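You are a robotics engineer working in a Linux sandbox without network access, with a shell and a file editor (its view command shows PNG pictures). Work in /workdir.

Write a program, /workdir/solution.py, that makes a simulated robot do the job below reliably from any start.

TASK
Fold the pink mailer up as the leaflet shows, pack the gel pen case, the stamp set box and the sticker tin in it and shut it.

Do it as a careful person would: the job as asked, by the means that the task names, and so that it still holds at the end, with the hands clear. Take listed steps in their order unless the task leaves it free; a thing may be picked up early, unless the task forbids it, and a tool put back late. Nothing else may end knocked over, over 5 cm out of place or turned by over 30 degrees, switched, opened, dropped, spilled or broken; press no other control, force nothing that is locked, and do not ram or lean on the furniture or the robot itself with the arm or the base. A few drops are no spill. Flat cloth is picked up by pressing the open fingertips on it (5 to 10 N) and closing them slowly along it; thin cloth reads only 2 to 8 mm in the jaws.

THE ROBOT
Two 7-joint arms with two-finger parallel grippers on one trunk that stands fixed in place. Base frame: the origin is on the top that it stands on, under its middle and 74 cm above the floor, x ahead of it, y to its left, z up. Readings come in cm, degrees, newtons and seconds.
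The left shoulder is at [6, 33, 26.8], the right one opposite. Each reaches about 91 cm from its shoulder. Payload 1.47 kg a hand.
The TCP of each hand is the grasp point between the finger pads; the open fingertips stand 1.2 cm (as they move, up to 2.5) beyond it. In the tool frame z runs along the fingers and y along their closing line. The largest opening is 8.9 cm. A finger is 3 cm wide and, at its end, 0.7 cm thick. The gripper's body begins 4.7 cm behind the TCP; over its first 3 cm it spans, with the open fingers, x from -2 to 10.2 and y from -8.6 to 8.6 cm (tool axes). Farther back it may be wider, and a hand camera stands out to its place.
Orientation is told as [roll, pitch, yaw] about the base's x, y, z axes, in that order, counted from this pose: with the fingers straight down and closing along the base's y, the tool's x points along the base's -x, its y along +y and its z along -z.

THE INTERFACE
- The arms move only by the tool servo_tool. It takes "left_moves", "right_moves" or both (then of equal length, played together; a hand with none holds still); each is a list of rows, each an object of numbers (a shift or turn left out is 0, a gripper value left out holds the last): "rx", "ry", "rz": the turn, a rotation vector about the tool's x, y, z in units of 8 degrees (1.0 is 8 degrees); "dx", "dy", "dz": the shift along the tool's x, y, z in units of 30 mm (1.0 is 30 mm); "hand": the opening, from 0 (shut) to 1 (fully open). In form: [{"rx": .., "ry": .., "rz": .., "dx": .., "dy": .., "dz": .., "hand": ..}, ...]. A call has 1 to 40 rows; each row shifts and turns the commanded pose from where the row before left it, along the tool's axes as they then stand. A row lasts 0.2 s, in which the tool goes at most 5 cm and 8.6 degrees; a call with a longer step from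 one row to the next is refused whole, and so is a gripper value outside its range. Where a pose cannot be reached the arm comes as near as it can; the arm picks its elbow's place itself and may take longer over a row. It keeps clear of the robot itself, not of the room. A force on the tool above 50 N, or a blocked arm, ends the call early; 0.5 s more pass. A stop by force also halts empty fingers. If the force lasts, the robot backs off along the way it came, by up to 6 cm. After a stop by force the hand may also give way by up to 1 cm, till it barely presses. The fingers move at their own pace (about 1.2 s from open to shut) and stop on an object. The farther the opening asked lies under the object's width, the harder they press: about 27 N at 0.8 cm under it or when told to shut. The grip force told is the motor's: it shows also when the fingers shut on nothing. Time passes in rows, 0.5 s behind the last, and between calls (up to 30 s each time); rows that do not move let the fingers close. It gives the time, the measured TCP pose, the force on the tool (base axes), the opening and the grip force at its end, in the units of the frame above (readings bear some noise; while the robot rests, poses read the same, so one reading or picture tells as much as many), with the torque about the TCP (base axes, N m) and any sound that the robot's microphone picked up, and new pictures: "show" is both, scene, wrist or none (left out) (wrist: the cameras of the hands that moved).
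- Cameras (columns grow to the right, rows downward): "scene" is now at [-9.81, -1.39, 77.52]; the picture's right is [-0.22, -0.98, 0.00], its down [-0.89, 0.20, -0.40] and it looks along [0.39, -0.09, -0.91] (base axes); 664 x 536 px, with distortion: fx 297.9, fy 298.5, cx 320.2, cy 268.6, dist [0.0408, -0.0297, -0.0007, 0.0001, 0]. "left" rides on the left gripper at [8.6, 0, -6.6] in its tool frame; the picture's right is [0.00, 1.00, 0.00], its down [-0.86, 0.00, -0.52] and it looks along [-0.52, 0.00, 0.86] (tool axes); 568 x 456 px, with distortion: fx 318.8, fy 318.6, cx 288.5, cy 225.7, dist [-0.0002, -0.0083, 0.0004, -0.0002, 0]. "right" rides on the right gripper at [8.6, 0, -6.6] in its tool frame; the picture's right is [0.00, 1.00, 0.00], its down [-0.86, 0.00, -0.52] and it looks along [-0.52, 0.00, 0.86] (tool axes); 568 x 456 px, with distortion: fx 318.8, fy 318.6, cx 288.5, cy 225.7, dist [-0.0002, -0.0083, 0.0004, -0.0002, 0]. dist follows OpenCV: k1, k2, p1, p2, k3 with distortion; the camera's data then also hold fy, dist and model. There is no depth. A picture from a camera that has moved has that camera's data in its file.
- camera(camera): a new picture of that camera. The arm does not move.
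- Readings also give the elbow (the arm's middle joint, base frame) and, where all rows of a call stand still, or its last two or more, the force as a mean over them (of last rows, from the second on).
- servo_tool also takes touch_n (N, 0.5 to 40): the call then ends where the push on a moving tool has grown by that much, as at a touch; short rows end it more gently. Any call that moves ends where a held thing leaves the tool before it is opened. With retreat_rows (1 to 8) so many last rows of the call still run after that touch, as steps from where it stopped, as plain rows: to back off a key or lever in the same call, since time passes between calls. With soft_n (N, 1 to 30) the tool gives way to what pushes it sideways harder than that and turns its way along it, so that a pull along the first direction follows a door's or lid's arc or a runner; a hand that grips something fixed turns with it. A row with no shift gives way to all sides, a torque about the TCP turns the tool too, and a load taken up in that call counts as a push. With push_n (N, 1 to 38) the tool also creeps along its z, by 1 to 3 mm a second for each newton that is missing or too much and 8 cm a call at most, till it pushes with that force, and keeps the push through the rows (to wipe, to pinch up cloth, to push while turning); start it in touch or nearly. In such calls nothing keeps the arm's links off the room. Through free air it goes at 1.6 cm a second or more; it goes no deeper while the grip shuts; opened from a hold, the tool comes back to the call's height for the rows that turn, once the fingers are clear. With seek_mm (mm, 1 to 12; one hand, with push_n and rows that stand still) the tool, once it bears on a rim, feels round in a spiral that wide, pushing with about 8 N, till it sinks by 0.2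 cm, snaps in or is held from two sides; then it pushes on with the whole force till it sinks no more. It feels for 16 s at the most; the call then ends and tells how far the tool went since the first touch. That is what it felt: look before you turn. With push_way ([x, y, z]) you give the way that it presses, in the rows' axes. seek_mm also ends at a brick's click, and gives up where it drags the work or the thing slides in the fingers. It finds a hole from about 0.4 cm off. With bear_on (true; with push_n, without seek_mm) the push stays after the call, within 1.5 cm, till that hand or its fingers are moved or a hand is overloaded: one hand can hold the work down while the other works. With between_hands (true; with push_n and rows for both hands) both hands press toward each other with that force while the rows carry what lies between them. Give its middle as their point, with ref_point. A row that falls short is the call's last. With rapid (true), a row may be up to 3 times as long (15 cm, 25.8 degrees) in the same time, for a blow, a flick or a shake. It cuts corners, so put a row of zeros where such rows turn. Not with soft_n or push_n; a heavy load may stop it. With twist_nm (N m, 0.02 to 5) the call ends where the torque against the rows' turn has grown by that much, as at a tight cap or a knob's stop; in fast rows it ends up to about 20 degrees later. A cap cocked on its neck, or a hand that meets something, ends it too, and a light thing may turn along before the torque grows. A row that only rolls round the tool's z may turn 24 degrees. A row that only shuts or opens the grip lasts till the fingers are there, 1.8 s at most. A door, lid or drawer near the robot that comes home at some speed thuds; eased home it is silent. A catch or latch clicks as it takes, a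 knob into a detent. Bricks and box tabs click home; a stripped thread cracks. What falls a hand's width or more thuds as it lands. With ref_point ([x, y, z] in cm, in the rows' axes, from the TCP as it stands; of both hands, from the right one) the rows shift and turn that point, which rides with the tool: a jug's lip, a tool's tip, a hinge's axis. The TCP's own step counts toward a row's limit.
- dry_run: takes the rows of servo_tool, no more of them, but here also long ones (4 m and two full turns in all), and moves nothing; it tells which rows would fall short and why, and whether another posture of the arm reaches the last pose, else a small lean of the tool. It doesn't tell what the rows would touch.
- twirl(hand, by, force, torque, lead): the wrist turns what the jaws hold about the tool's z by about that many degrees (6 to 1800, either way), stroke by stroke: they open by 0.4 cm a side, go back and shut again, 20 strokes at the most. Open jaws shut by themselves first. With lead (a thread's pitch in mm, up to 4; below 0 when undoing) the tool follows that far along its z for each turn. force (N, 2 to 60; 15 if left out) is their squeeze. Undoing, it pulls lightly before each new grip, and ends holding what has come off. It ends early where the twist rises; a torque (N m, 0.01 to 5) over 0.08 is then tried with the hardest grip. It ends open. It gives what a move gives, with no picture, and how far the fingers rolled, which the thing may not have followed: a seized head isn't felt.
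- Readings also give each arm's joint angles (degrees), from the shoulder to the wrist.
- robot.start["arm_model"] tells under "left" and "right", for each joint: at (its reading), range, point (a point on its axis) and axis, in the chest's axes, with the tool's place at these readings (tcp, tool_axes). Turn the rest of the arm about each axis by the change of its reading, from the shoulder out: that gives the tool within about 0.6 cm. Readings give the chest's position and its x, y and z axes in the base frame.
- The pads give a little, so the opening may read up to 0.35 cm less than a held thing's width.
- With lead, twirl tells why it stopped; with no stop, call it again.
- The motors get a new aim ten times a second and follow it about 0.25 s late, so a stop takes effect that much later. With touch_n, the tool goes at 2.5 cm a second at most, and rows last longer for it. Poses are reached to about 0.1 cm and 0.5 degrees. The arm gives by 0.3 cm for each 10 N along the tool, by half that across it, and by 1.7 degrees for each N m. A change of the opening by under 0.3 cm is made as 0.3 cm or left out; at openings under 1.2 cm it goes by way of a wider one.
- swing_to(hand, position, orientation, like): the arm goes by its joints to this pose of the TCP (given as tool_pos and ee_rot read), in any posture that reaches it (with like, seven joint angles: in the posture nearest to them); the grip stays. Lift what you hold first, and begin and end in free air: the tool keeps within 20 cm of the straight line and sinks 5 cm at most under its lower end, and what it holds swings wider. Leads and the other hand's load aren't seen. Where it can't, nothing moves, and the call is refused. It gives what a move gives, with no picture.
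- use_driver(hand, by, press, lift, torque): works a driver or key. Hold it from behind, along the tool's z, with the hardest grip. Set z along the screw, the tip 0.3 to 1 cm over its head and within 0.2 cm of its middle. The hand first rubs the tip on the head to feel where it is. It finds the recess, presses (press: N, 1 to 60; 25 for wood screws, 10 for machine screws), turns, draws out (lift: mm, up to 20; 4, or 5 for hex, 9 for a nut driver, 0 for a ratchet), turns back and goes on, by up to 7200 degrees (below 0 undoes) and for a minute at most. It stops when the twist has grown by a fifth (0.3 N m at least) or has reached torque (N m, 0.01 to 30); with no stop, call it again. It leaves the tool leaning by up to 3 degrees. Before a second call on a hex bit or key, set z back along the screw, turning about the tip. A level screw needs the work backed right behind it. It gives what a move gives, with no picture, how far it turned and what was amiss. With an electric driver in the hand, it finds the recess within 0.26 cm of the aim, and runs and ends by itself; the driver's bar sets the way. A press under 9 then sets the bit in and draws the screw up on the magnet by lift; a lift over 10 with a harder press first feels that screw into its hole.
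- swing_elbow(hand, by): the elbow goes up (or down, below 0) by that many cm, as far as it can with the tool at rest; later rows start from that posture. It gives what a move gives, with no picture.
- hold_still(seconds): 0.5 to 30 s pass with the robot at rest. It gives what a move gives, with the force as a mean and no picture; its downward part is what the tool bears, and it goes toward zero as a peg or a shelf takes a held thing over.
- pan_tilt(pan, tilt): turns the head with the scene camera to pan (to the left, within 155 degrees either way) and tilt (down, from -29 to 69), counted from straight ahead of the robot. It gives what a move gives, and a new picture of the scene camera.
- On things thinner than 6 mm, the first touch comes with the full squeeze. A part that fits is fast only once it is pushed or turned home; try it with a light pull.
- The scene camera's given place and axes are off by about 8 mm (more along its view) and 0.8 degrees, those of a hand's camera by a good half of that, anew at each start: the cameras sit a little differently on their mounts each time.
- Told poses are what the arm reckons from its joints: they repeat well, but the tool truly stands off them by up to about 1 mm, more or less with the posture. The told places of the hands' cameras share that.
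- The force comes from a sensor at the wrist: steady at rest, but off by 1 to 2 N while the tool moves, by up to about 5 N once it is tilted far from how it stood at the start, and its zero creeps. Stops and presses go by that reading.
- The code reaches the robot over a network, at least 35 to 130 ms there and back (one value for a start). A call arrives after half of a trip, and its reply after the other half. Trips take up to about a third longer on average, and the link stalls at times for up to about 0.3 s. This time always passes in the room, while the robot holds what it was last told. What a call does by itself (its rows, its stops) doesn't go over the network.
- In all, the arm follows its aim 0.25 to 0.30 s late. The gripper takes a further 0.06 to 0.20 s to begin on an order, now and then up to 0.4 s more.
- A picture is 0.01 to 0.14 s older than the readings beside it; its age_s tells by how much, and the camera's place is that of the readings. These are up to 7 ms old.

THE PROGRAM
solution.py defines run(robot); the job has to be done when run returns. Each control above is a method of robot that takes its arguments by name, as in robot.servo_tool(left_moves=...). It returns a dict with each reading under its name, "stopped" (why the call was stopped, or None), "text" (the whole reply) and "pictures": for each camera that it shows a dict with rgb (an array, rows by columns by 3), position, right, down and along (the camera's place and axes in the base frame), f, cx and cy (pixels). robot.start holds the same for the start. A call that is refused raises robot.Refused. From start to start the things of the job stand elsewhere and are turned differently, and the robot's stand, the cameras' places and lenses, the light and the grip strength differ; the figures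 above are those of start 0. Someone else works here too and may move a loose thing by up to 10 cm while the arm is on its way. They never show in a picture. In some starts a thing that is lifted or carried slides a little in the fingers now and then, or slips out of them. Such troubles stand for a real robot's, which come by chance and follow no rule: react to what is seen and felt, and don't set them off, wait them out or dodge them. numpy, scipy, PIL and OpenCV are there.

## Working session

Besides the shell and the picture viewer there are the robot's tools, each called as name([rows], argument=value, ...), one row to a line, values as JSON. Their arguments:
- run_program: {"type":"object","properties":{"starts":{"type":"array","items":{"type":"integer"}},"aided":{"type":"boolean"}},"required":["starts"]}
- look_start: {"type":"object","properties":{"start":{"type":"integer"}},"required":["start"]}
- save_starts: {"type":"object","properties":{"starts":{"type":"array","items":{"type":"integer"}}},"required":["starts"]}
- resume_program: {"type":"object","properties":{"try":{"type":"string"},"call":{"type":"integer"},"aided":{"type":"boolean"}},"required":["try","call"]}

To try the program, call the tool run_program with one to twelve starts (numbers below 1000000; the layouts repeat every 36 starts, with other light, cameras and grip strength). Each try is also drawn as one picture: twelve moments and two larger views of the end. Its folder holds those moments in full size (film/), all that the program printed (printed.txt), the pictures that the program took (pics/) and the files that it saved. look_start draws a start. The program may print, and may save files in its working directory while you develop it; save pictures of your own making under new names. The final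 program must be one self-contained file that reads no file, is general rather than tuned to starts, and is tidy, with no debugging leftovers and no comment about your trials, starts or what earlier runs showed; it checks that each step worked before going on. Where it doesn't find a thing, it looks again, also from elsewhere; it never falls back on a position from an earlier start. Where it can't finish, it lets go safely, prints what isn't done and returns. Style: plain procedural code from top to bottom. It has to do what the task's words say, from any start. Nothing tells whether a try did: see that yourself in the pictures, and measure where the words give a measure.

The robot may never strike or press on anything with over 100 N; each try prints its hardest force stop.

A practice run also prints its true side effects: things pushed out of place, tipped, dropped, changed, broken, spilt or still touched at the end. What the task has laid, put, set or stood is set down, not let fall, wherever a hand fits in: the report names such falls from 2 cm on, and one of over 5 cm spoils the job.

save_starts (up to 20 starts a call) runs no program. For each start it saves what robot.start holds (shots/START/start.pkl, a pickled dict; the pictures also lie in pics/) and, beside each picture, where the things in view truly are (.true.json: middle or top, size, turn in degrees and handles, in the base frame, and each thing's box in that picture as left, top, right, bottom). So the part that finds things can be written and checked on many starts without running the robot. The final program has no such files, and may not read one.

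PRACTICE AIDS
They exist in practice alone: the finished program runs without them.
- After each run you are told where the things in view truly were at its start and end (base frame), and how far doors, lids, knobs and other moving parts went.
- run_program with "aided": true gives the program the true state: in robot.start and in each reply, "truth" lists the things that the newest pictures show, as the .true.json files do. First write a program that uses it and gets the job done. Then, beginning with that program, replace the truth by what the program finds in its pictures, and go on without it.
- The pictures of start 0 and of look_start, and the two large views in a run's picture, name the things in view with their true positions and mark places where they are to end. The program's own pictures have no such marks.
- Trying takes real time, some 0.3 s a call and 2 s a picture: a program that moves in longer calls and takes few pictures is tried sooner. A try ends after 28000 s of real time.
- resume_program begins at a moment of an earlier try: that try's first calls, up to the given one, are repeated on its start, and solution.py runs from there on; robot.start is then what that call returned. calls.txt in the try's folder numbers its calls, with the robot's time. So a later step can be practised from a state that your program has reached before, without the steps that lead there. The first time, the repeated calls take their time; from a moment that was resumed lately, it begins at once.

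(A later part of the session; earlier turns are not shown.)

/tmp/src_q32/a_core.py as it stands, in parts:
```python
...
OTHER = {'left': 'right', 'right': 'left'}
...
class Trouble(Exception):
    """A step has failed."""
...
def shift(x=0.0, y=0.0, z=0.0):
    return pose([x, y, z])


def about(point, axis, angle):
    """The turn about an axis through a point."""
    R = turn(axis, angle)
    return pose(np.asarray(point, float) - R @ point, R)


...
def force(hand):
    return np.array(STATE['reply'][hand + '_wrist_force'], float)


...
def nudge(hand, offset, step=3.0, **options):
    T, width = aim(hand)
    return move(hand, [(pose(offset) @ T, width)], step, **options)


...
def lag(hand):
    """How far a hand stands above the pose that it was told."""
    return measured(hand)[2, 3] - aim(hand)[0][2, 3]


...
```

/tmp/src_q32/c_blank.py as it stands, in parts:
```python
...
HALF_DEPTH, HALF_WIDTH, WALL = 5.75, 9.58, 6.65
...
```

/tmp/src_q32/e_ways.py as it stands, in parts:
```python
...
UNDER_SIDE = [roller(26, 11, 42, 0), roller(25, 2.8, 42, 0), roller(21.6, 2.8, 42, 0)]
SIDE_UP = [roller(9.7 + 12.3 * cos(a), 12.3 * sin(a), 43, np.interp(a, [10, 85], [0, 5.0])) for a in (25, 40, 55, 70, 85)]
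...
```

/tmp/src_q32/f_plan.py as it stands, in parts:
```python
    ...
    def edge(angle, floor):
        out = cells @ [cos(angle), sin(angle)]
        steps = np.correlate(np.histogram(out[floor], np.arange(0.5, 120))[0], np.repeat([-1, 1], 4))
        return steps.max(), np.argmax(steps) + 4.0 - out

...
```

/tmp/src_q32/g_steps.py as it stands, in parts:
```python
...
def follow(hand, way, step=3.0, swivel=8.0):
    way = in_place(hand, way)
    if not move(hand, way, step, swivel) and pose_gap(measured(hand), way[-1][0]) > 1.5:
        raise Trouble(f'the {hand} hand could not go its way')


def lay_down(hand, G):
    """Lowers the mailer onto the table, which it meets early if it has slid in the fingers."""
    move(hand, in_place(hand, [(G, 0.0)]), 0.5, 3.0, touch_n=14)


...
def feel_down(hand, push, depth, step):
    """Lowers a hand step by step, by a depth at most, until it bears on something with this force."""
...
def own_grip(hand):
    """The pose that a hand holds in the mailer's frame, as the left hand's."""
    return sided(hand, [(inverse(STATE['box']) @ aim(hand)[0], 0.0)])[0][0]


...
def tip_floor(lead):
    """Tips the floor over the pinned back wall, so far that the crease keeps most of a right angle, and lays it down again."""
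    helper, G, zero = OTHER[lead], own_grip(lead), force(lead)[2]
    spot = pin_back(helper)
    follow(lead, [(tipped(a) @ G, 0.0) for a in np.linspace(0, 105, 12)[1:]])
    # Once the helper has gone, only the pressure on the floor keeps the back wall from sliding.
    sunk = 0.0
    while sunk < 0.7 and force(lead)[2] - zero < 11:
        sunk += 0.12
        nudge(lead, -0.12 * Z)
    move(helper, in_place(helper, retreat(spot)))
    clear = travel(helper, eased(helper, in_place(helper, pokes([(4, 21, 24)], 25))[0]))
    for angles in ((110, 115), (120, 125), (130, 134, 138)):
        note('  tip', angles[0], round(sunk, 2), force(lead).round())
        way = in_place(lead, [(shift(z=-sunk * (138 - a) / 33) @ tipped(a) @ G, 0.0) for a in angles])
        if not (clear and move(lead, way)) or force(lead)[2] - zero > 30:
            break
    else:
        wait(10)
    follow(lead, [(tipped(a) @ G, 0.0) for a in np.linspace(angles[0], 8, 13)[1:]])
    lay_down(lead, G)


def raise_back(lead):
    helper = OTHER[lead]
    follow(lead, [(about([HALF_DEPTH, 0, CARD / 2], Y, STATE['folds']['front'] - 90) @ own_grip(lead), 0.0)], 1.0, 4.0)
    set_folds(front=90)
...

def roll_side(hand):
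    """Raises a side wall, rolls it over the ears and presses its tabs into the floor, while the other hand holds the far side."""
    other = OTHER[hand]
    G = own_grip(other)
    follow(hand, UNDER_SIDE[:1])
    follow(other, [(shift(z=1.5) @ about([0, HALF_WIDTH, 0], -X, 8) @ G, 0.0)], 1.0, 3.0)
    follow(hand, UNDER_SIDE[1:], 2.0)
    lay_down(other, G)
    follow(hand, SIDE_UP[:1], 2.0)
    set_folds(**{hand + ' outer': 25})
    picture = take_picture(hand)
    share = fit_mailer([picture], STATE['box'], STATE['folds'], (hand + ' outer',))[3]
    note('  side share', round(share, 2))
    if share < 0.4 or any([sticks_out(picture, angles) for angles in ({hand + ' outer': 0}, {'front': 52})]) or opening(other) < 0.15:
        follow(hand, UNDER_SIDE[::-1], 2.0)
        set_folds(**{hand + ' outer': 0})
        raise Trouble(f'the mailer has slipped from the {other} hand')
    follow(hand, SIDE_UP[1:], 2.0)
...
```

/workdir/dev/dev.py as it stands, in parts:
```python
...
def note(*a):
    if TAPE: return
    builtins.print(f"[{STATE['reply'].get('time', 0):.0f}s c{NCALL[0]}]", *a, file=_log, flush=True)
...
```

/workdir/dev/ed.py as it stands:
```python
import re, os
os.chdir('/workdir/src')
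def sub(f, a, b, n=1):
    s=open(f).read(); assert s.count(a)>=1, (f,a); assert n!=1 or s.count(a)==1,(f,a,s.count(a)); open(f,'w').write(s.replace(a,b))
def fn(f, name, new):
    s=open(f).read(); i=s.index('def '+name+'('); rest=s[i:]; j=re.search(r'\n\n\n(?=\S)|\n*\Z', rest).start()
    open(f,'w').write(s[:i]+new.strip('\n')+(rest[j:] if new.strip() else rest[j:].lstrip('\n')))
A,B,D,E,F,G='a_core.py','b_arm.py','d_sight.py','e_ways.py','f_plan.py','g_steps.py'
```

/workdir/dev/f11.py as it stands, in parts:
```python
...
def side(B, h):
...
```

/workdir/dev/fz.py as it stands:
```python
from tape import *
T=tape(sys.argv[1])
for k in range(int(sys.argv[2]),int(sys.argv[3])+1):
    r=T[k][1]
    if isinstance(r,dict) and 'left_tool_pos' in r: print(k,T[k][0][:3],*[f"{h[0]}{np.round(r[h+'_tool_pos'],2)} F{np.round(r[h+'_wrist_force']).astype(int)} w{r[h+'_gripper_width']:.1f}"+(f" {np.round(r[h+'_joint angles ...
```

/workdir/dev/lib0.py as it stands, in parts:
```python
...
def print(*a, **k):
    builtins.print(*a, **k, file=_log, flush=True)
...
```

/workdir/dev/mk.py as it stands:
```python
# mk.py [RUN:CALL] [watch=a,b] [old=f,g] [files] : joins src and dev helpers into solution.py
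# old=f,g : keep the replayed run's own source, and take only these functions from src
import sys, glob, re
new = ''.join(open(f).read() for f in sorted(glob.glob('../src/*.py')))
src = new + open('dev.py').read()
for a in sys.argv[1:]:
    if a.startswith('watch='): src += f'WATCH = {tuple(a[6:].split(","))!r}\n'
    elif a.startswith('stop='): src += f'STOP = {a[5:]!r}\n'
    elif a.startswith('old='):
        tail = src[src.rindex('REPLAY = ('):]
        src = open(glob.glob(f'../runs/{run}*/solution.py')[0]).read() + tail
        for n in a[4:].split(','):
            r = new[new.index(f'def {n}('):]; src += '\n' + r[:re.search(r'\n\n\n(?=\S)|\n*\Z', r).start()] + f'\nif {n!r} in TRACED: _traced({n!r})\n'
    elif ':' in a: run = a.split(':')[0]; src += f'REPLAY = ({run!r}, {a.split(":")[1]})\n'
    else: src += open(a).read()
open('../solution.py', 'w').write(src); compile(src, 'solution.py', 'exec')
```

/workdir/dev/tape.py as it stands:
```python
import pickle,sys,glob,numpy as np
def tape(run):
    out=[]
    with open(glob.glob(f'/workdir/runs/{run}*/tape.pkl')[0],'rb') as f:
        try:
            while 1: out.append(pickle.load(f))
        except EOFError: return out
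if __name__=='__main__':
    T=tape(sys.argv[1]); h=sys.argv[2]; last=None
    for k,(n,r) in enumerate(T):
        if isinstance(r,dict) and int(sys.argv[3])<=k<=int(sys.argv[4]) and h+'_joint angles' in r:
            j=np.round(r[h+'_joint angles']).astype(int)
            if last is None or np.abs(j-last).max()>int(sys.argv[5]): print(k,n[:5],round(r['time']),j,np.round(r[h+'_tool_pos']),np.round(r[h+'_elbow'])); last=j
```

```bash
cd /workdir/dev; cat > e119.py <<'E'
exec(open('/workdir/dev/ed.py').read())
sub(G,'''def roll_side(hand):
    """Raises a side wall, rolls it over the ears and presses its tabs into the floor, while the other hand holds the far side."""
    other = OTHER[hand]
    G = own_grip(other)
    follow(hand, UNDER_SIDE[:1])
    follow(other, [(shift(z=1.5) @ about([0, HALF_WIDTH, 0], -X, 8) @ G, 0.0)], 1.0, 3.0)
    follow(hand, UNDER_SIDE[1:], 2.0)
    lay_down(other, G)
    follow(hand, SIDE_UP[:1], 2.0)
''','''def get_under_side(hand):
    """Has the other hand tilt the mailer and lay the side wall down on this hand's fingers; more steeply if they meet its edge."""
    other = OTHER[hand]
    G = own_grip(other)
    follow(hand, UNDER_SIDE[:1])
    zero = force(hand)
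    for tilt in (10.5, 15):
        follow(other, [(shift(z=0.2 * tilt) @ about([0, HALF_WIDTH, 0], -X, tilt) @ G, 0.0)], 1.0, 3.0)
        follow(hand, UNDER_SIDE[1:], 2.0)
        note('  under', tilt, np.linalg.norm(force(hand) - zero).round(1))
        if np.linalg.norm(force(hand) - zero) < 4.5:
            return lay_down(other, G)
        follow(hand, UNDER_SIDE[1::-1], 2.0)
    lay_down(other, G)
    raise Trouble(f'the {hand} hand does not get under its side wall')


def roll_side(hand):
    """Raises a side wall, rolls it over the ears and presses its tabs into the floor, while the other hand holds the far side."""
    other = OTHER[hand]
    get_under_side(hand)
    follow(hand, SIDE_UP[:1], 2.0)
''')
sub(G,'''np.linspace(angles[0], 8, 13)[1:]])
    lay_down(lead, G)
''','''np.linspace(angles[0], 8, 13)[1:]])
    lay_down(lead, G)
    # The pressure may have pushed the wall deeper into the fingers, which would leave the floor's front edge in the air.
    feel_down(lead, 4, 1.5, 0.25)
    nudge(lead, (lag(lead) + 0.05) * Z)
    note('  seated', round(own_grip(lead)[2, 3] - G[2, 3], 2), force(lead).round())
''')
E
python3 e119.py; grep -n "def lag" -A8 ../src/*.py; cat ../runs/118_start551/log.txt | cut -c1-190 | head -70;  cat ../runs/118_start587/log.txt | cut -c1-190 | head -60
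```

```text
../src/a_core.py:230:def lag(hand):
../src/a_core.py-231-    """How far a hand stands above the pose that it was told."""
../src/a_core.py-232-    return measured(hand)[2, 3] - aim(hand)[0][2, 3]
../src/a_core.py-233-
../src/a_core.py-234-
../src/a_core.py-235-def press_down(hand, push, give=0.0):
../src/a_core.py-236-    """Lowers a hand that hovers just over something until it bears on it with this force, or as nearly as the arm's give allows.
../src/a_core.py-237-    It may yield (cm for each newton) to what pushes it sideways."""
../src/a_core.py-238-    zero = force(hand)
[11s c5] survey [0.66, 0.7, 0.55]
[17s c9] survey [0.66, 0.7, 0.56]
[17s c9] == drag
[17s c9] lead left 127 [array([ 18., -16., -45.]), array([ 29., -24., -45.])] (np.float64(0.9), np.float64(0.0))
[28s c12] look l ok 0.95 moved(-0.3 -0.1 -0) | true (-0.3 -0.5 z0.2 y0 t0)
[37s c18] stopped: stopped in row 3 (left hand): the held thing left the tool; the commanded pose is now the measured one
[40s c20] look l ok 0.96 moved(-2.8 0.9 -4) | true (-0.2 -0.5 z0.2 y0 t0)
[40s c20] lead right 8 [array([ 25., -21., -49.]), array([ 29., -22., -49.])] (np.float64(0.3), np.float64(0.5))
[41s c22] look l ok 0.94 moved(0.0 0.0 -0) | true (-0.3 -0.6 z0.2 y0 t0)
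[50s c29] stopped: stopped in row 3 (left hand): the held thing left the tool; the commanded pose is now the measured one
[51s c31] look l ok 0.95 moved(-1.6 -1.0 -2) | true (-0.3 -0.6 z0.2 y0 t0)
[51s c31] lead right 1 [array([ 27., -22., -51.])] (np.float64(0.3), np.float64(0.5))
[62s c34] untwist right [  4. -59. -26. 161. -11.  66. -47.] [-23. -47.  -3. 129.  11.  91. -63.]
[66s c38] look r ok 0.96 moved(-0.3 -0.3 0) | true (-0.0 -0.3 z0.2 y-0 t0)
[69s c40] look r ok 0.97 moved(0.3 -0.4 0) | true (-0.3 0.1 z0.2 y-0 t0)
[73s c41] untwist left [-15.  35.  85. 102. -21.  71. -67.] [ 50.  10.   2.  78.  15.  92. -88.]
[78s c45] look l ok 0.96 moved(-0.5 -0.0 -0) | true (0.1 0.1 z0.2 y-0 t0)
[81s c47] look l ok 0.94 moved(0.4 0.3 0) | true (-0.3 -0.2 z0.2 y-1 t0)
[81s c47] calibrated 4 0.94 {'left': array([-0.1,  0.2,  0.3, -0.4, -0. , -0.1]), 'right': array([ 0. , -0.2,  1.3, -0.8, -0.4,  0.2])}
[81s c47] == raise_front right
[81s c47]   pin 3 6 1.0 -4.5
[87s c48] untwist right [-53. -58.  57. 157.  49.  75. 108.] [-41. -44.  27. 119.  20. 103. 124.]
[94s c53] look r ok 0.80 moved(0.4 -0.3 -1) | true (-0.4 -0.0 z0.2 y0 t0)
[101s c60] look r ok 0.80 moved(0.1 -0.0 -0) | true (-0.4 0.1 z0.2 y0 t0)
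[106s c65]   on table False
[109s c68]   edge force 0.7 1.51
[114s c71]   edge force 9.2 1.04
[116s c72] stopped: stopped in row 3 (right hand): the held thing left the tool; the commanded pose is now the measured one
[138s c82] look r ok 0.97 moved(-0.8 0.4 0) front=-1 | true (-0.0 -0.4 z0.2 y-0 t0) front=1
[138s c82] == drag
[138s c82] lead right 2 [array([ 27., -21., -51.])] (np.float64(0.3), np.float64(0.5))
[144s c85] untwist right [ 17. -66. -34. 161. -23.  70. -35.] [-23. -49.  -3. 130.  11.  92. -63.]
[148s c89] look r ok 0.89 moved(0.2 -0.3 -0) front=4 | true (-0.2 -0.1 z0.2 y0 t0) front=1
[152s c91] look r ok 0.97 moved(-0.1 0.0 0) front=1 | true (-0.1 -0.2 z0.2 y-0 t0) front=1
[155s c93] look l ok 0.94 moved(-0.0 0.0 -0) front=1 | true (-0.1 -0.2 z0.2 y-0 t0) front=1
[158s c95] look l ok 0.95 moved(0.1 0.0 0) front=1 | true (-0.2 -0.2 z0.2 y-0 t0) front=1
[158s c95] calibrated 4 0.95 {'left': array([-0.1,  0.2,  0.3, -0.5, -0.2, -0.1]), 'right': array([ 0.1, -0.2,  1.3, -0.8, -0.5,  0.1])}
[158s c95] == raise_front right
[158s c95]   pin 3 6 2.0 -4.5
[164s c96] untwist right [-53. -60.  57. 157.  50.  77. 108.] [-42. -44.  28. 119.  21. 104. 124.]
[171s c101] look r ok 0.79 moved(0.3 -0.3 -1) front=-0 | true (-0.4 0.0 z0.2 y0 t0) front=1
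[178s c108] look r ok 0.77 moved(0.1 0.0 -0) front=-1 | true (-0.4 0.0 z0.2 y1 t0) front=1
[186s c115]   edge force 9.8 1.02
[198s c120] plan tuck 3 [array([ 31., -24., -46.])] (np.float64(0.4), np.float64(21.8))
[202s c121]   tilt 0.0
[204s c122] == raise_back right
[206s c125] look l ok 0.95 moved(0.1 0.3 0) | true (-0.1 -0.3 z0.2 y0 t0)
[206s c125]   pin back 0
[222s c135]   tip 110 0.24 [ 0.  1. 11.]
[223s c136]   tip 120 0.24 [-1.  1. 10.]
[224s c137]   tip 130 0.24 [-2.  2.  9.]
[225s c138] short: right 2.8 [ 35.2 -69.8  28.9 178.8  25.5  54.6 171.6] ["can: row 1 (row 1: the arm would meet the robot's body; short by 0.9 cm and 0.0 degrees)"]
[231s c142] look l ok 0.60 moved(0.2 -0.5 -1) back=63 | true (-0.2 -0.2 z0.3 y-0 t7) front=96 back=55
[231s c142] plan inner 35 [array([ 30.,  24., -10.])] (np.float64(6.0), np.float64(7.2))
[236s c143]   tilt 0.0
[246s c147] look l ok 0.82 moved(-0.4 -1.1 13) back=52 | true (0.3 -0.1 z0.2 y1 t0) back=54
[246s c147] == fold_ears left
[266s c153] untwist left [  81.   50. -131.  139.   47.  104.  -63.] [-33. -28.  -2. 116.  21. 103. -26.]
[274s c157] look l ok 0.73 moved(0.8 1.7 -15) back=60 | true (-0.1 -0.1 z0.2 y-1 t0) back=60 lbe=-6
[274s c157] == take_front left
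[290s c167] look r ok 0.78 moved(0.1 0.4 0) back=59 | true (-0.1 -0.6 z0.2 y0 t0) lbe=-6 back=60 lw=-13
[290s c167] == fold_ears right
[314s c175] look r ok 0.76 moved(0.1 -0.2 -0) back=55 | true (-0.3 -0.4 z0.2 y0 t0) lbe=-6 back=59 lw=-13
[314s c175] == take_ears right
[342s c203]   pressed 12 28 0.44 0.43
[343s c204] == bend_lid_back left
[347s c206] look l ok 0.61 moved(-0.3 0.2 1) back=92 | true (0.1 -0.2 z0.2 y0 t0) back=59 rw=21
[375s c232]   pressed 4 28 0.3 0.4
[378s c235] look l ok 0.72 moved(0.0 0.0 0) back=73 lid=-20 | true (0.0 -0.1 z0.2 y0 t0) back=59 rw=21 lid=-0
[396s c256]   pressed 4 26 0.32 0.42
[11s c5] survey [0.59, 0.64, 0.48]
[18s c9] survey [0.59, 0.67, 0.5]
[18s c9] == drag
[18s c9] lead left 124 [array([ 17., -16., -45.]), array([ 28., -25., -45.])] (np.float64(0.9), np.float64(0.0))
[29s c12] look l ok 0.95 moved(-0.2 -0.4 -0) | true (0.5 0.2 z0.2 y0 t0)
[40s c19] look l ok 0.97 moved(-2.9 -0.0 -5) | true (0.4 0.2 z0.2 y0 t0)
[40s c19] lead right 56 [array([ 23., -21., -50.]), array([ 27., -23., -50.])] (np.float64(0.3), np.float64(0.6))
[42s c21] look l ok 0.96 moved(-0.1 -0.0 -0) | true (0.5 0.2 z0.2 y0 t0)
[49s c26] stopped: stopped in row 5 (left hand): the held thing left the tool; the commanded pose is now the measured one
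[52s c29] look l ok 0.94 moved(-1.8 -1.1 -2) | true (0.5 0.3 z0.2 y1 t0)
[52s c29] lead right 6 [array([ 25., -22., -52.]), array([ 28., -22., -52.])] (np.float64(0.2), np.float64(1.1))
[54s c31] look l ok 0.96 moved(-0.1 -0.0 -0) | true (0.5 0.4 z0.2 y1 t0)
[62s c39] look l ok 0.95 moved(-0.9 -0.8 -0) | true (0.5 0.1 z0.2 y0 t0)
[62s c39] lead right 1 [array([ 27., -22., -52.])] (np.float64(0.2), np.float64(1.1))
[73s c42] untwist right [  3. -60. -26. 161. -12.  66. -46.] [-25. -48.  -3. 130.  11.  92. -63.]
[78s c46] look r ok 0.93 moved(0.3 -0.3 -1) | true (0.2 0.4 z0.2 y1 t0)
[81s c48] look r ok 0.89 moved(-0.1 0.8 0) | true (0.3 -0.4 z0.2 y1 t0)
[85s c49] untwist left [-13.  35.  82.  99. -22.  73. -70.] [ 49.  13.   2.  74.  15.  94. -91.]
[90s c53] look l ok 0.95 moved(0.9 -0.5 0) | true (-0.6 0.1 z0.2 y0 t0)
[93s c55] look l ok 0.90 moved(-0.5 0.5 -1) | true (-0.1 -0.4 z0.2 y1 t0)
[93s c55] calibrated 4 0.9 {'left': array([0.3, 0.1, 0. , 0.2, 0.4, 0.3]), 'right': array([ 0.5, -0.2, -0.4,  0.1, -0.5, -0.2])}
[93s c55] == raise_front right
[93s c55]   pin 3 16 1.0 -4.5
[99s c56] untwist right [-68. -76.  63. 154.  60.  91.  98.] [-43. -43.  27. 118.  20. 103. 124.]
[107s c61] look r ok 0.82 moved(-0.2 -0.1 0) | true (0.0 0.2 z0.2 y1 t0)
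[115s c69] look r ok 0.78 moved(-0.0 0.1 -0) | true (0.2 0.1 z0.2 y1 t0)
[121s c74]   on table False
[124s c77]   edge force 16.3 1.62
[136s c82] plan tuck 19 [array([27.,  3., 31.])] (np.float64(2.9), np.float64(21.5))
[141s c83]   tilt 0.0
[149s c84] stopped: stopped in row 33 (left hand): the arm was blocked (forearm on something outside); the commanded pose is now the measured one
[149s c84] == raise_back right
[151s c87] look l ok 0.84 moved(-0.1 -0.0 -0) | true (0.2 0.1 z0.2 y1 t0)
[151s c87]   pin back 1
[171s c98] stopped: stopped in row 13 (left hand): the arm was blocked (upper arm on something outside); the commanded pose is now the measured one
[171s c98]   tip 110 0.48 [0. 1. 3.]
[178s c101] stopped: stopped in row 3 (left hand): the arm was blocked (upper arm on something outside); the commanded pose is now the measured one
[180s c102] untwist left [103. -85. -39. 138. -39. 108. 102.] [ 13. -42.  -0. 124.  10.  98.  40.]
[184s c104] swing stopped stopped (left hand): the arm was blocked (upper arm on something outside); the commanded pose is now the measured one
[185s c106] look l ok 0.81 moved(-0.2 -0.1 0) back=73 | true (0.3 0.0 z0.2 y1 t1) back=10
[185s c106] plan inner 18 [array([ 30.,  28., -10.])] (np.float64(2.2), np.float64(1.5))
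[190s c107]   tilt 0.0
[192s c108] stopped: stopped in row 4 (left hand): the arm was blocked (upper arm on something outside); the commanded pose is now the measured one
[193s c109] untwist left [ 92. -73. -46. 148. -29.  93.  92.] [ 25. -39.  -3. 121.  11. 107.  48.]
[199s c113] look l ok 0.71 moved(0.1 0.1 0) back=80 | true (0.2 -0.0 z0.3 y0 t1) back=10
[199s c113] == fold_ears left
[201s c114] stopped: stopped in row 3 (left hand): the arm was blocked (forearm on something outside); the commanded pose is now the measured one
[201s c114] TROUBLE anew the left hand could not go its way
[201s c114] == take_anew right
[211s c121] look r BAD 0.48 moved(0.0 0.0 0) back=72 front=52 | true (-1.5 -0.2 z1.8 y2 t16) front=49
[213s c123] look r ok 0.61 moved(-3.5 -0.4 3) back=84 front=64 | true (2.0 0.1 z1.8 y-0 t16) front=49
[213s c123] == take_front right
[224s c129] plan inner 18 [array([29., 27., -8.])] (np.float64(2.2), np.float64(1.2))
[229s c130]   tilt 0.0
[232s c131] stopped: stopped in row 4 (left hand): the arm was blocked (forearm on something outside); the commanded pose is now the measured one
[233s c133] look l ok 0.60 moved(-0.9 0.5 1) back=93 | true (1.1 -0.4 z1.4 y-1 t12) front=78 back=18
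[233s c133] == fold_ears left
[236s c134] stopped: stopped in row 4 (left hand): the arm was blocked (forearm on something outside); the commanded pose is now the measured one
[236s c134] TROUBLE anew the left hand could not go its way
[236s c134] == take_anew right
```

View /workdir/runs/118_start551/film.png

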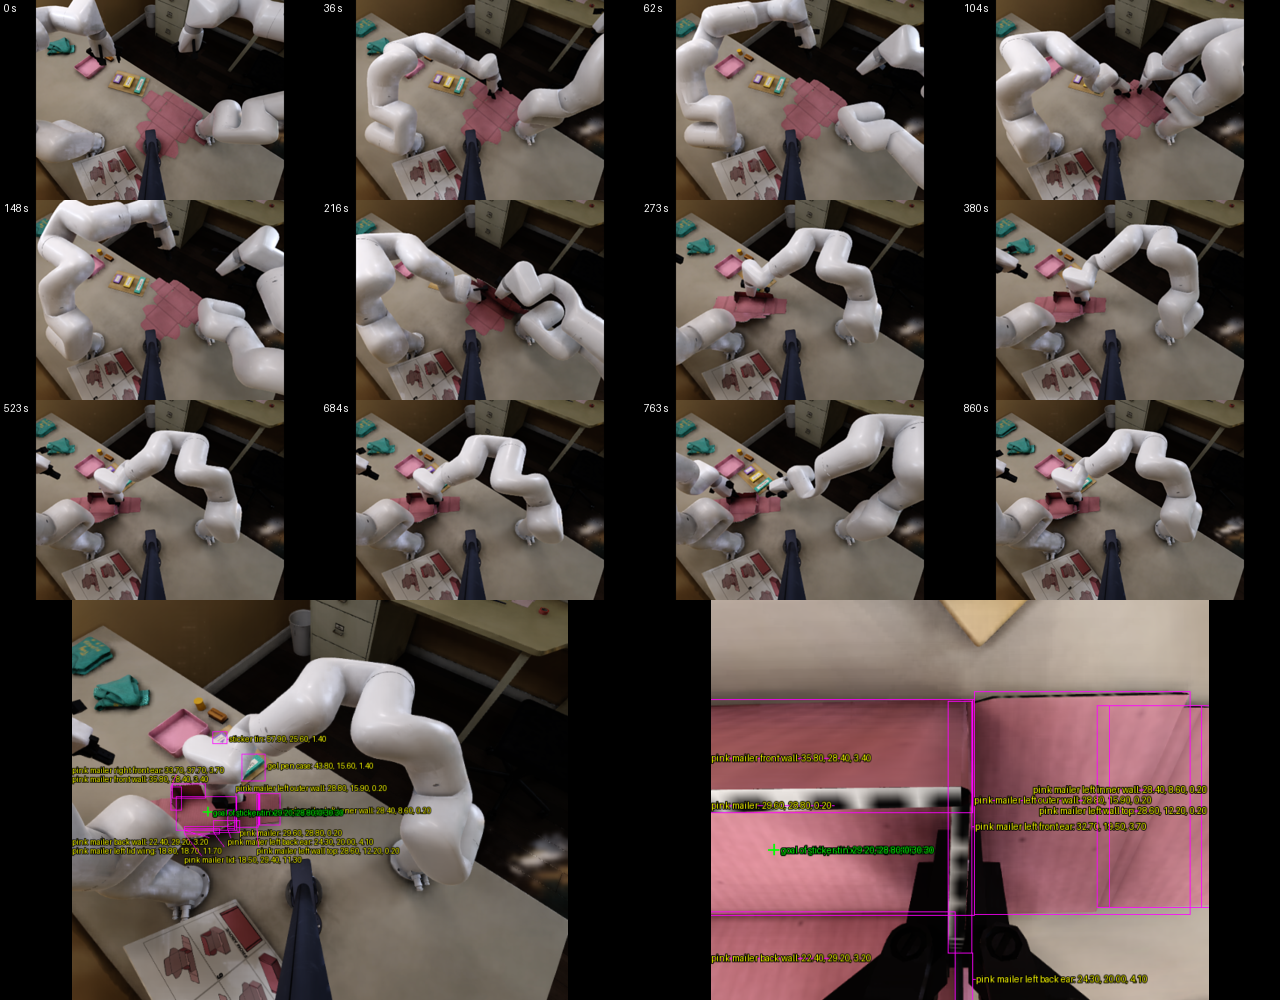

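```bash
cd /workdir/dev; python3 mk.py; python3 -c "
import ast;ast.parse(open('/workdir/solution.py').read())
import random
r=random.SystemRandom(); out=[]
while len(out)<10:
    s=r.randrange(1000,1000000)
    if s%36 not in (3,11,30,19) and s%36 not in [o%36 for o in out]: out.append(s)
print(out,[o%36 for o in out])"
```

```text
[371332, 139751, 633948, 815836, 673325, 723193, 962492, 516582, 499500, 834646] [28, 35, 24, 4, 17, 25, 32, 18, 0, 22]
```

```bash
cd /workdir; for s in 121709 568 557 565 563 546 553 561; do echo "== $s"; grep -E "TROUBLE|BAD|short|stopped|failed|refused|no posture|not seen|lead |plan " runs/118_start$s/log.txt | grep -v "held thing left" | cut -c1-190; done; cat src/a_core.py | sed -n 120,262p
```

```text
== 121709
[17s c9] lead right 6 [array([ 28., -53., -14.])] None
[83s c47] plan tuck 11 [array([ 44., -41.,  -7.])] (np.float64(1.5), np.float64(7.0))
[137s c75] plan inner 8 [array([ 33., -40.,   5.])] (np.float64(2.4), np.float64(19.1))
[167s c86] short: left 13.7 [  44.6   64.8   81.2   26.6  114.5  -84.1 -100.9] ['can: row 1 (row 1: the arm is stretched; short by 1.8 cm and 0.0 degrees)']
[342s c194]   item not seen 0.19
== 568
[18s c9] lead right 11 [array([ 35., -35.,  37.])] None
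[37s c16] short: left 2.9 [-72.1 -28.8 135.9  86.1  18.   57.9  17.6] ['can: row 13 (row 13: the arm would meet the other arm; short by 1.1 cm and 8.0 degrees)']
[37s c17] swing refused left it found no way there; nothing moved
[70s c41] stopped: stopped in row 2 (left hand): the force on the tool passed its limit at 50 N (the readings are from after the stop); the commanded pose is now the measured one
[81s c47] lead right 8 [array([ 36., -37.,  36.]), array([ 39., -37.,  36.])] (np.float64(0.2), np.float64(0.4))
[100s c58] lead right 1 [array([ 38., -36.,  35.])] (np.float64(0.2), np.float64(0.4))
[158s c91] plan tuck 6 [array([ 44., -32.,   5.])] (np.float64(1.0), np.float64(0.6))
[213s c119] plan inner 2 [array([ 41., -31.,  -6.])] (np.float64(0.4), np.float64(2.2))
[417s c235]   item not seen 0.28
== 557
[17s c9] lead right 53 [array([ 34., -47., -35.]), array([ 31., -37., -35.])] (np.float64(1.1), np.float64(0.7))
[38s c19] lead right 18 [array([ 31., -42., -34.]), array([ 30., -36., -34.])] (np.float64(0.6), np.float64(0.5))
[48s c27] lead right 4 [array([ 30., -38., -34.]), array([ 27., -35., -34.])] (np.float64(0.3), np.float64(0.0))
[72s c40] lead right 0 [array([ 28., -36., -33.])] (np.float64(0.3), np.float64(0.0))
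[140s c80] plan tuck 11 [array([ 45., -31.,   4.])] (np.float64(1.5), np.float64(0.4))
[202s c110] plan inner 4 [array([ 40., -36.,  11.])] (np.float64(0.7), np.float64(1.1))
[231s c121] short: left 12.0 [  37.2   65.2   90.6   26.8  107.   -87.6 -102.4] ['can: row 2 (row 2: the arm is stretched; short by 4.0 cm and 0.0 degrees)']
[413s c232]   item not seen 0.08
[619s c339] short: left 2.8 [ 81.7  30.7 -28.9  87.   28.5  49.4 143.5] []
== 565
[17s c9] lead right 0 [array([ 31., -21.,   4.])] None
[62s c37] stopped: stopped in row 4 (left hand): the force on the tool passed its limit at 50 N (the readings are from after the stop); the commanded pose is now the measured one
[74s c43] lead right 0 [array([ 31., -20.,   3.])] None
[123s c77] plan tuck 6 [array([ 40., -19.,  -2.])] (np.float64(0.7), np.float64(0.0))
[181s c108] plan inner 2 [array([ 38., -21.,  -2.])] (np.float64(0.3), np.float64(0.0))
[368s c224] plan floor 1 [array([ 37., -23.,   2.])] (np.float64(0.2), np.float64(0.1))
[394s c235]   item not seen 0.05
== 563
[16s c9] lead left 30 [array([ 23., -31.,  32.]), array([ 27., -24.,  32.])] (np.float64(0.6), np.float64(0.2))
[38s c21] lead right 6 [array([ 25., -26.,  36.]), array([ 28., -23.,  36.])] (np.float64(0.3), np.float64(0.2))
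[48s c29] lead right 1 [array([ 26., -24.,  38.])] (np.float64(0.3), np.float64(0.2))
[110s c64] plan tuck 9 [array([ 40., -21.,  -4.])] (np.float64(1.3), np.float64(0.1))
[173s c94] plan inner 2 [array([ 38., -23.,  -3.])] (np.float64(0.3), np.float64(0.1))
[369s c213]   item not seen 0.25
== 546
[34s c17] lead left 5 [array([21.,  9., 40.])] None
[102s c55] plan tuck 12 [array([38., 20.,  4.])] (np.float64(1.8), np.float64(3.2))
[152s c78] short: right 11.9 [-112.8  -52.5  100.8   72.  -103.8  -94.7  175.7] ['can: row 2 (row 2: joint 6, 7 at its end (1 is at the shoulder); short by 4.0 cm and 0.0 degrees)']
[158s c81] plan inner 4 [array([33., 24., -3.])] (np.float64(3.6), np.float64(2.6))
[369s c208]   item not seen 0.18
== 553
[18s c9] lead right 0 [array([ 20., -22.,  -2.])] None
[82s c45] plan tuck 12 [array([ 38., -16.,   4.])] (np.float64(1.4), np.float64(3.9))
[136s c70] plan inner 6 [array([ 33., -25.,   4.])] (np.float64(2.8), np.float64(0.4))
[353s c191]   item not seen 0.12
[417s c228]   pick failed [ 0. -0.  0.]
== 561
[35s c17] lead right 0 [array([ 26., -21., -28.])] None
[102s c56] plan tuck 9 [array([ 39., -17.,   2.])] (np.float64(1.3), np.float64(3.5))
[151s c81] plan inner 5 [array([ 33., -24.,   2.])] (np.float64(4.1), np.float64(6.0))
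[350s c200]   item not seen 0.22
[350s c200]   pick failed [-0.  1.  0.]
[352s c202] short: right 5.5 [109.9  15.2 -20.4 118.6   7.   47.3 174.4] ['can: row 2 (row 2: the arm would meet the other arm; short by 0.6 cm and 0.0 degrees)']
[354s c203] short: right 110.0 [109.8  15.2 -20.4 118.6   7.   47.3 174.2] ['can: row 1 (row 1: the arm would meet the other arm; short by 4.4 cm and 0.0 degrees)']
[376s c212]   item not seen 0.44
[376s c212]   item not seen 0.25
[383s c217]   pick failed [-0. -0. -0.]
[400s c221] short: right 11.6 [  23.6   20.3   62.2  113.1  -21.    59.1 -155.5] ['can: row 35 (row 35: the arm would meet the other arm; short by 1.3 cm and 3.0 degrees)']
[401s c222] short: right 11.7 [  22.6   19.4   63.   113.   -20.2   59.5 -156.6] ['can: row 1 (row 1: the arm would meet the other arm; short by 2.3 cm and 0.0 degrees)']
[401s c222] no posture right [ 6.70033507 18.03839529 29.        ]
[402s c223] short: right 109.4 [  22.6   19.4   63.   113.   -20.2   59.5 -156.6] ['can: row 1 (row 1: the arm would meet the other arm; short by 3.7 cm and 0.0 degrees)']
[418s c229]   item not seen 0.36
[418s c229]   item not seen 0.17
def joints(hand):
    return np.array(STATE['reply'][hand + '_joint angles'], float)


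def aim(hand):
    """The waypoint that the hand was last told."""
    return STATE['aim'][hand]


def take_measured_aim(hand):
    STATE['aim'][hand] = measured(hand), STATE['aim'][hand][1]


def split_into_rows(ways, step, swivel):
    """Waypoints for every row, per hand, from the hands' aims along their ways."""
    last = {hand: aim(hand) for hand in ways}
    rows = {hand: [] for hand in ways}
    for targets in zip(*ways.values()):
        legs = {}
        for hand, (T, width) in zip(ways, targets):
            start = last[hand][0]
            legs[hand] = T[:3, 3] - start[:3, 3], Rotation.from_matrix(start[:3, :3].T @ T[:3, :3]).as_rotvec(), width
        count = int(max(max(1, np.ceil(np.linalg.norm(d) / step - 1e-6), np.ceil(np.degrees(np.linalg.norm(r)) / swivel - 1e-6))
                        for d, r, _ in legs.values()))
        for hand, (d, r, width) in legs.items():
            start, start_width = last[hand]
            for k in np.arange(1, count + 1) / count:
                axes = start[:3, :3] @ Rotation.from_rotvec(k * r).as_matrix()
                rows[hand].append((pose(start[:3, 3] + k * d, axes), start_width + k * (width - start_width)))
            last[hand] = rows[hand][-1]
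    return rows


def row_between(a, b):
    step = inverse(a[0]) @ b[0]
    values = np.r_[step[:3, 3] / 3.0, Rotation.from_matrix(step[:3, :3]).as_rotvec(degrees=True) / 8.0]
    row = dict(zip(('dx', 'dy', 'dz', 'rx', 'ry', 'rz'), map(float, values)))
    if abs(a[1] - b[1]) > 1e-6:
        row['hand'] = float(np.clip(b[1] / FULL, 0, 1))
    return row


def take_reply(reply):
    STATE['reply'] = reply
    STATE['clicks'] += sum(line.count('click') for line in reply['text'].splitlines() if line.startswith('heard'))
    return reply


def move_hands(ways, step=3.0, swivel=8.0, carrying=False, resumes=3, **options):
    """Takes one or both hands along their waypoints. Tells whether they got to the end."""
    rows = split_into_rows(ways, step, swivel)
    count = len(next(iter(rows.values())))
    for first in range(0, count, 40):
        moves = {}
        for hand in rows:
            part = [aim(hand)] + rows[hand][first:first + 40]
            moves[hand + '_moves'] = [row_between(a, b) for a, b in zip(part, part[1:])]
            STATE['aim'][hand] = part[-1]
        reply = take_reply(STATE['robot'].servo_tool(**moves, **options))
        if reply['stopped']:
            note('stopped:', reply['stopped'])
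            # A stop drops the aims of both hands. One for card that parts from the fingers does no harm.
            row = re.search(r'row (\d+)', reply['stopped'])
            at = min(first + (int(row.group(1)) if row else 40), count) - 1
            rest = {hand: rows.get(hand, [aim(hand)] * count)[at:] for hand in HANDS}
            for hand in HANDS:
                STATE['aim'][hand] = measured(hand), rest[hand][0][1]
            if carrying or not resumes or 'left the tool' not in reply['stopped']:
                return False
            return move_hands(rest, step, swivel, resumes=resumes - 1, **options)
        astray = any(pose_gap(measured(hand), aim(hand)[0]) > 2.5 + 0.1 * np.linalg.norm(force(hand)) for hand in rows)
        if astray or 'out of reach' in reply['text']:
            for hand in rows:
                note('short:', hand, round(pose_gap(measured(hand), aim(hand)[0]), 1), joints(hand), [l[l.index('can:'):] for l in reply['text'].splitlines() if 'out of reach' in l])
                take_measured_aim(hand)
            return False
    return True


def pose_gap(A, B):
    """The distance between two poses, a degree counting as 0.2 cm."""
    step = inverse(A) @ B
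    return np.linalg.norm(step[:3, 3]) + 0.2 * np.degrees(Rotation.from_matrix(step[:3, :3]).magnitude())


def move(hand, way, step=3.0, swivel=8.0, **options):
    return move_hands({hand: way}, step, swivel, **options)


def nudge(hand, offset, step=3.0, **options):
    T, width = aim(hand)
    return move(hand, [(pose(offset) @ T, width)], step, **options)


def grip(hand, width):
    """Opens or shuts the fingers and gives the opening that they reach."""
    STATE['aim'][hand] = aim(hand)[0], width
    if take_reply(STATE['robot'].servo_tool(**{hand + '_moves': [{'hand': float(width / FULL)}, {'dx': 0.0}]}))['stopped']:
        note('grip stopped', STATE['reply']['stopped'])
        aims = {h: [aim(h)] * 4 for h in HANDS}
        for h in HANDS:
            take_measured_aim(h)
        move_hands(aims)
    return opening(hand)


def wait(seconds):
    take_reply(STATE['robot'].hold_still(seconds=float(seconds)))


def lag(hand):
    """How far a hand stands above the pose that it was told."""
    return measured(hand)[2, 3] - aim(hand)[0][2, 3]


def press_down(hand, push, give=0.0):
    """Lowers a hand that hovers just over something until it bears on it with this force, or as nearly as the arm's give allows.
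    It may yield (cm for each newton) to what pushes it sideways."""
    zero = force(hand)
    nudge(hand, -0.7 * Z, 0.35)
    for _ in range(9):
        felt = force(hand) - zero
        down, aside = np.clip(min((push - felt[2]) / 30, 3.1 - lag(hand)), 0, 0.6), give * felt[:2]
        if down < push / 200 and np.linalg.norm(aside) < 0.12:
            break
        if not nudge(hand, [*aside, -down], 0.3) and 'blocked' in (STATE['reply']['stopped'] or ''):
            return False
    return force(hand)[2] - zero[2] > 0.6 * push
```

```bash
cd /workdir; sed -n 1,32p runs/118_start565/log.txt | cut -c1-170; cd dev; python3 fz.py 118_start565 30 38;  python3 fz.py 118_start568 32 42; cd ..; awk '/== pack/,/== shut/' runs/118_start561/log.txt | cut -c1-200 | head -60
```

```text
[11s c5] survey [0.56, 0.64, 0.57]
[17s c9] survey [0.56, 0.64, 0.57]
[17s c9] == drag
[17s c9] lead right 0 [array([ 31., -21.,   4.])] None
[28s c13] look r ok 0.82 moved(0.1 0.3 -1) | true (-0.0 0.2 z0.2 y0 t0)
[32s c15] look r ok 0.93 moved(-0.2 0.3 0) | true (0.2 -0.0 z0.2 y0 t0)
[36s c17] look l ok 0.90 moved(0.3 0.0 -0) | true (-0.1 -0.1 z0.2 y0 t0)
[39s c19] look l ok 0.93 moved(-0.2 0.1 0) | true (0.0 -0.2 z0.2 y0 t0)
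[39s c19] calibrated 4 0.91 {'left': array([ 0.2, -0.2,  1.1,  0.1, -0.3,  0. ]), 'right': array([ 0.1, -0.1, -0.5, -0.1, -0.2, -0.1])}
[39s c19] == raise_front right
[39s c19]   pin 0 18 0.0 -1.0
[47s c22] look r ok 0.93 moved(0.0 0.2 1) | true (-0.0 0.0 z0.2 y-0 t0)
[54s c29] look r ok 0.92 moved(0.0 -0.0 0) | true (-0.1 0.0 z0.2 y-0 t0)
[61s c36]   edge force 17.0 1.22
[62s c37] stopped: stopped in row 4 (left hand): the force on the tool passed its limit at 50 N (the readings are from after the stop); the commanded pose is now the meas
[74s c43] look r ok 0.95 moved(-0.2 -0.2 -1) front=0 | true (-0.1 0.1 z0.2 y-0 t0) front=1
[74s c43] == drag
[74s c43] lead right 0 [array([ 31., -20.,   3.])] None
[80s c47] look r ok 0.85 moved(-0.0 0.0 0) front=7 | true (-0.0 0.0 z0.2 y-0 t0)
[83s c49] look r ok 0.95 moved(0.0 -0.1 0) front=1 | true (-0.1 0.1 z0.2 y-0 t0) front=1
[86s c51] look l ok 0.91 moved(0.0 -0.2 -0) front=2 | true (-0.1 0.2 z0.2 y-0 t0)
[90s c53] look l ok 0.91 moved(0.1 0.0 0) front=2 | true (-0.2 0.2 z0.2 y-0 t0) front=1
[90s c53] calibrated 4 0.91 {'left': array([ 0.2, -0.3,  1.1, -0.1, -0.4,  0.2]), 'right': array([ 0.1,  0. , -0.5,  0. , -0.2,  0.1])}
[90s c53] == raise_front right
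[90s c53]   pin 0 18 0.0 -1.0
[97s c56] look r ok 0.94 moved(-0.0 0.3 1) front=-1 | true (-0.1 -0.1 z0.2 y-1 t0) front=1
[104s c64] look r ok 0.92 moved(0.2 -0.3 0) front=-1 | true (-0.1 -0.1 z0.2 y-1 t0) front=1
[109s c69]   on table False
[112s c72]   edge force 17.9 1.45
[123s c77] plan tuck 6 [array([ 40., -19.,  -2.])] (np.float64(0.7), np.float64(0.0))
[130s c78]   tilt 0.0
[132s c79] == raise_back right
30 ser l[ 27.81 -15.     2.43] F[-1  2 30] w0.0 r[ 39.96 -18.4    1.72] F[0 0 0] w8.9
31 ser l[ 27.81 -15.     2.43] F[-1  2 29] w0.0 r[ 39.96 -18.4    1.65] F[0 0 0] w8.9
32 ser l[ 27.81 -15.     2.43] F[-1  2 30] w0.0 r[ 39.98 -18.42   1.44] F[0 0 0] w8.9
33 ser l[ 27.81 -15.     2.43] F[-1  2 30] w0.0 r[ 39.94 -18.44   1.33] F[0 0 0] w8.9
34 ser l[ 27.81 -15.     2.43] F[-1  1 30] w0.0 r[ 39.95 -18.43   1.28] F[0 0 1] w8.9
35 ser l[ 27.81 -15.     2.43] F[-1  1 29] w0.0 r[ 39.71 -18.41   1.23] F[12  1  0] w8.9
36 ser l[ 27.81 -15.     2.43] F[-1  1 30] w0.0 r[ 39.7  -18.4    1.22] F[17  1 -1] w9.0
37 ser l[ 27.8  -14.96   2.57] F[-1  1  4] w0.0 r[ 39.19 -18.59   1.64] F[0 0 0] w8.9
38 ser l[ 27.72 -15.04  13.43] F[ 0 -1  0] w0.0 r[ 39.22 -18.58   1.66] F[0 0 0] w8.9
32 ser l[ 32.71 -36.9    2.34] F[ 0  4 27] w0.0 r[ 47.36 -36.13  14.47] F[0 0 0] w8.9
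33 ser l[ 32.71 -36.89   2.33] F[-1  5 31] w0.0 r[ 47.36 -36.13  14.47] F[0 0 0] w8.9
34 ser l[ 32.71 -36.89   2.33] F[ 0  2 31] w0.0 r[ 47.36 -36.12  14.47] F[0 0 0] w8.9
36 ser l[ 32.71 -36.89   2.33] F[ 0  2 31] w0.0 r[ 44.59 -33.56   1.74] F[-1  0  0] w8.9
37 ser l[ 32.71 -36.89   2.33] F[ 0  2 31] w0.0 r[ 44.62 -33.61   1.63] F[0 0 0] w8.9
38 ser l[ 32.71 -36.89   2.33] F[ 0  2 31] w0.0 r[ 44.62 -33.61   1.54] F[0 0 3] w8.9
39 ser l[ 32.71 -36.89   2.33] F[ 0  2 31] w0.0 r[ 44.23 -33.88   1.48] F[5 6 3] w8.9
40 ser l[ 32.67 -36.91   2.33] F[ 0  0 30] w0.0 r[ 44.21 -33.96   1.46] F[9 7 2] w8.9
41 ser l[ 32.59 -36.86   2.49] F[0 2 5] w0.0 r[ 44.07 -34.01   1.48] F[0 0 0] w8.9
42 ser l[ 32.61 -36.93  13.35] F[1 1 1] w0.0 r[ 44.15 -34.02   1.49] F[0 0 0] w8.9
[330s c195] == pack_item gel pen case
[330s c195]   with right 1 -1.8
[340s c196]   cross low 0 9.7
[348s c198]   item fit 0.63 off 1.4 true at (0.2 -0.1 z1.5 y0 t0)
[348s c198]   item fit 0.69 off 3.3 true at (0.3 -0.2 z1.4 y0 t0)
[348s c198]   item fit 0.68 off 1.9 true at (0.1 -0.1 z1.4 y-0 t0)
[350s c200]   item fit 0.46 off 1.1 true at (1.1 -0.2 z1.5 y1 t0)
[350s c200]   item not seen 0.22
[350s c200]   item fit 0.47 off 3.4 true at (0.1 -0.2 z1.4 y-0 t0)
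[350s c200]   free spot 5.3 1.0
[350s c200]   pick failed [-0.  1.  0.]
[352s c202] short: right 5.5 [109.9  15.2 -20.4 118.6   7.   47.3 174.4] ['can: row 2 (row 2: the arm would meet the other arm; short by 0.6 cm and 0.0 degrees)']
[352s c202]   with left 4 -2.5
[354s c203] short: right 110.0 [109.8  15.2 -20.4 118.6   7.   47.3 174.2] ['can: row 1 (row 1: the arm would meet the other arm; short by 4.4 cm and 0.0 degrees)']
[360s c205] untwist left [ 34. -14. -72. 102. -13.  83. -35.] [-46.  -2.  -0.  91.  -0.  91. -46.]
[365s c208]   cross low 0 20.8
[374s c210]   item fit 0.68 off 1.4 true at (0.0 0.2 z1.5 y0 t0)
[374s c210]   item fit 0.7 off 0.5 true at (0.1 0.3 z1.4 y0 t0)
[374s c210]   item fit 0.63 off 0.4 true at (-0.0 0.2 z1.4 y-0 t0)
[376s c212]   item not seen 0.44
[376s c212]   item not seen 0.25
[376s c212]   item fit 0.69 off 0.1 true at (-0.0 0.1 z1.4 y-0 t0)
[376s c212]   free spot -4.7 1.0
[383s c217]   pick failed [-0. -0. -0.]
[392s c220]   with right 1 -3.5
[392s c220]   cross low 0 16.8
[400s c221] short: right 11.6 [  23.6   20.3   62.2  113.1  -21.    59.1 -155.5] ['can: row 35 (row 35: the arm would meet the other arm; short by 1.3 cm and 3.0 degrees)']
[400s c221]   cross high
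[401s c222] short: right 11.7 [  22.6   19.4   63.   113.   -20.2   59.5 -156.6] ['can: row 1 (row 1: the arm would meet the other arm; short by 2.3 cm and 0.0 degrees)']
[401s c222] no posture right [ 6.70033507 18.03839529 29.        ]
[402s c223] short: right 109.4 [  22.6   19.4   63.   113.   -20.2   59.5 -156.6] ['can: row 1 (row 1: the arm would meet the other arm; short by 3.7 cm and 0.0 degrees)']
[408s c225]   with left 2 -3.8
[408s c225]   cross low 0 21.9
[416s c227]   item fit 0.49 off 0.3 true at (0.1 0.2 z1.5 y1 t0)
[416s c227]   item fit 0.72 off 0.2 true at (0.3 0.3 z1.4 y0 t0)
[416s c227]   item fit 0.64 off 0.1 true at (0.1 0.2 z1.4 y0 t0)
[418s c229]   item not seen 0.36
[418s c229]   item not seen 0.17
[418s c229]   item fit 0.7 off 0.1 true at (0.2 0.2 z1.4 y-0 t0)
[418s c229]   free spot 0.0 0.0
[425s c234]   cross low 1 3.4
[437s c237]   put True 3.93 [-0. -0.  3.]
[440s c239]   cross low 0 3.8
[441s c241] look l ok 0.51 moved(0.3 -0.0 0) | true (0.1 0.5 z0.2 y-0 t0) rt=81 ri=98
[441s c241]   item fit 0.69 off 0.7 true at (-0.2 -0.1 z1.1 y1 t0)
[441s c241]   in box [ 1.3 -0.3 88.8]
[441s c241] == pack_item stamp set box
[441s c241]   with left 2 -0.2
[441s c241]   cross low 1 6.6
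[450s c243]   item fit 0.72 off 0.1 true at (0.2 0.2 z1.4 y0 t0)
[450s c243]   item fit 0.67 off 0.0 true at (0.1 0.2 z1.5 y1 t0)
[452s c245]   item fit 0.54 off 0.6 true at (0.1 0.0 z1.4 y2 t0)
[452s c245]   item fit 0.71 off 0.3 true at (-0.1 0.0 z1.5 y1 t0)
[452s c245]   free spot 0.0 0.0
[459s c250]   cross low 1 4.0
[472s c253]   put True 4.79 [ 0. -0.  0.]
[474s c255]   cross low 0 2.9
[476s c257] look l ok 0.68 moved(-0.0 0.2 1) | true (0.1 0.2 z0.2 y-1 t0) rt=81 ri=98
[476s c257]   item fit 0.78 off 0.3 true at (-0.3 -0.0 z2.8 y1 t0)
[476s c257]   in box [ 0.9 -0.4 88.9]
```

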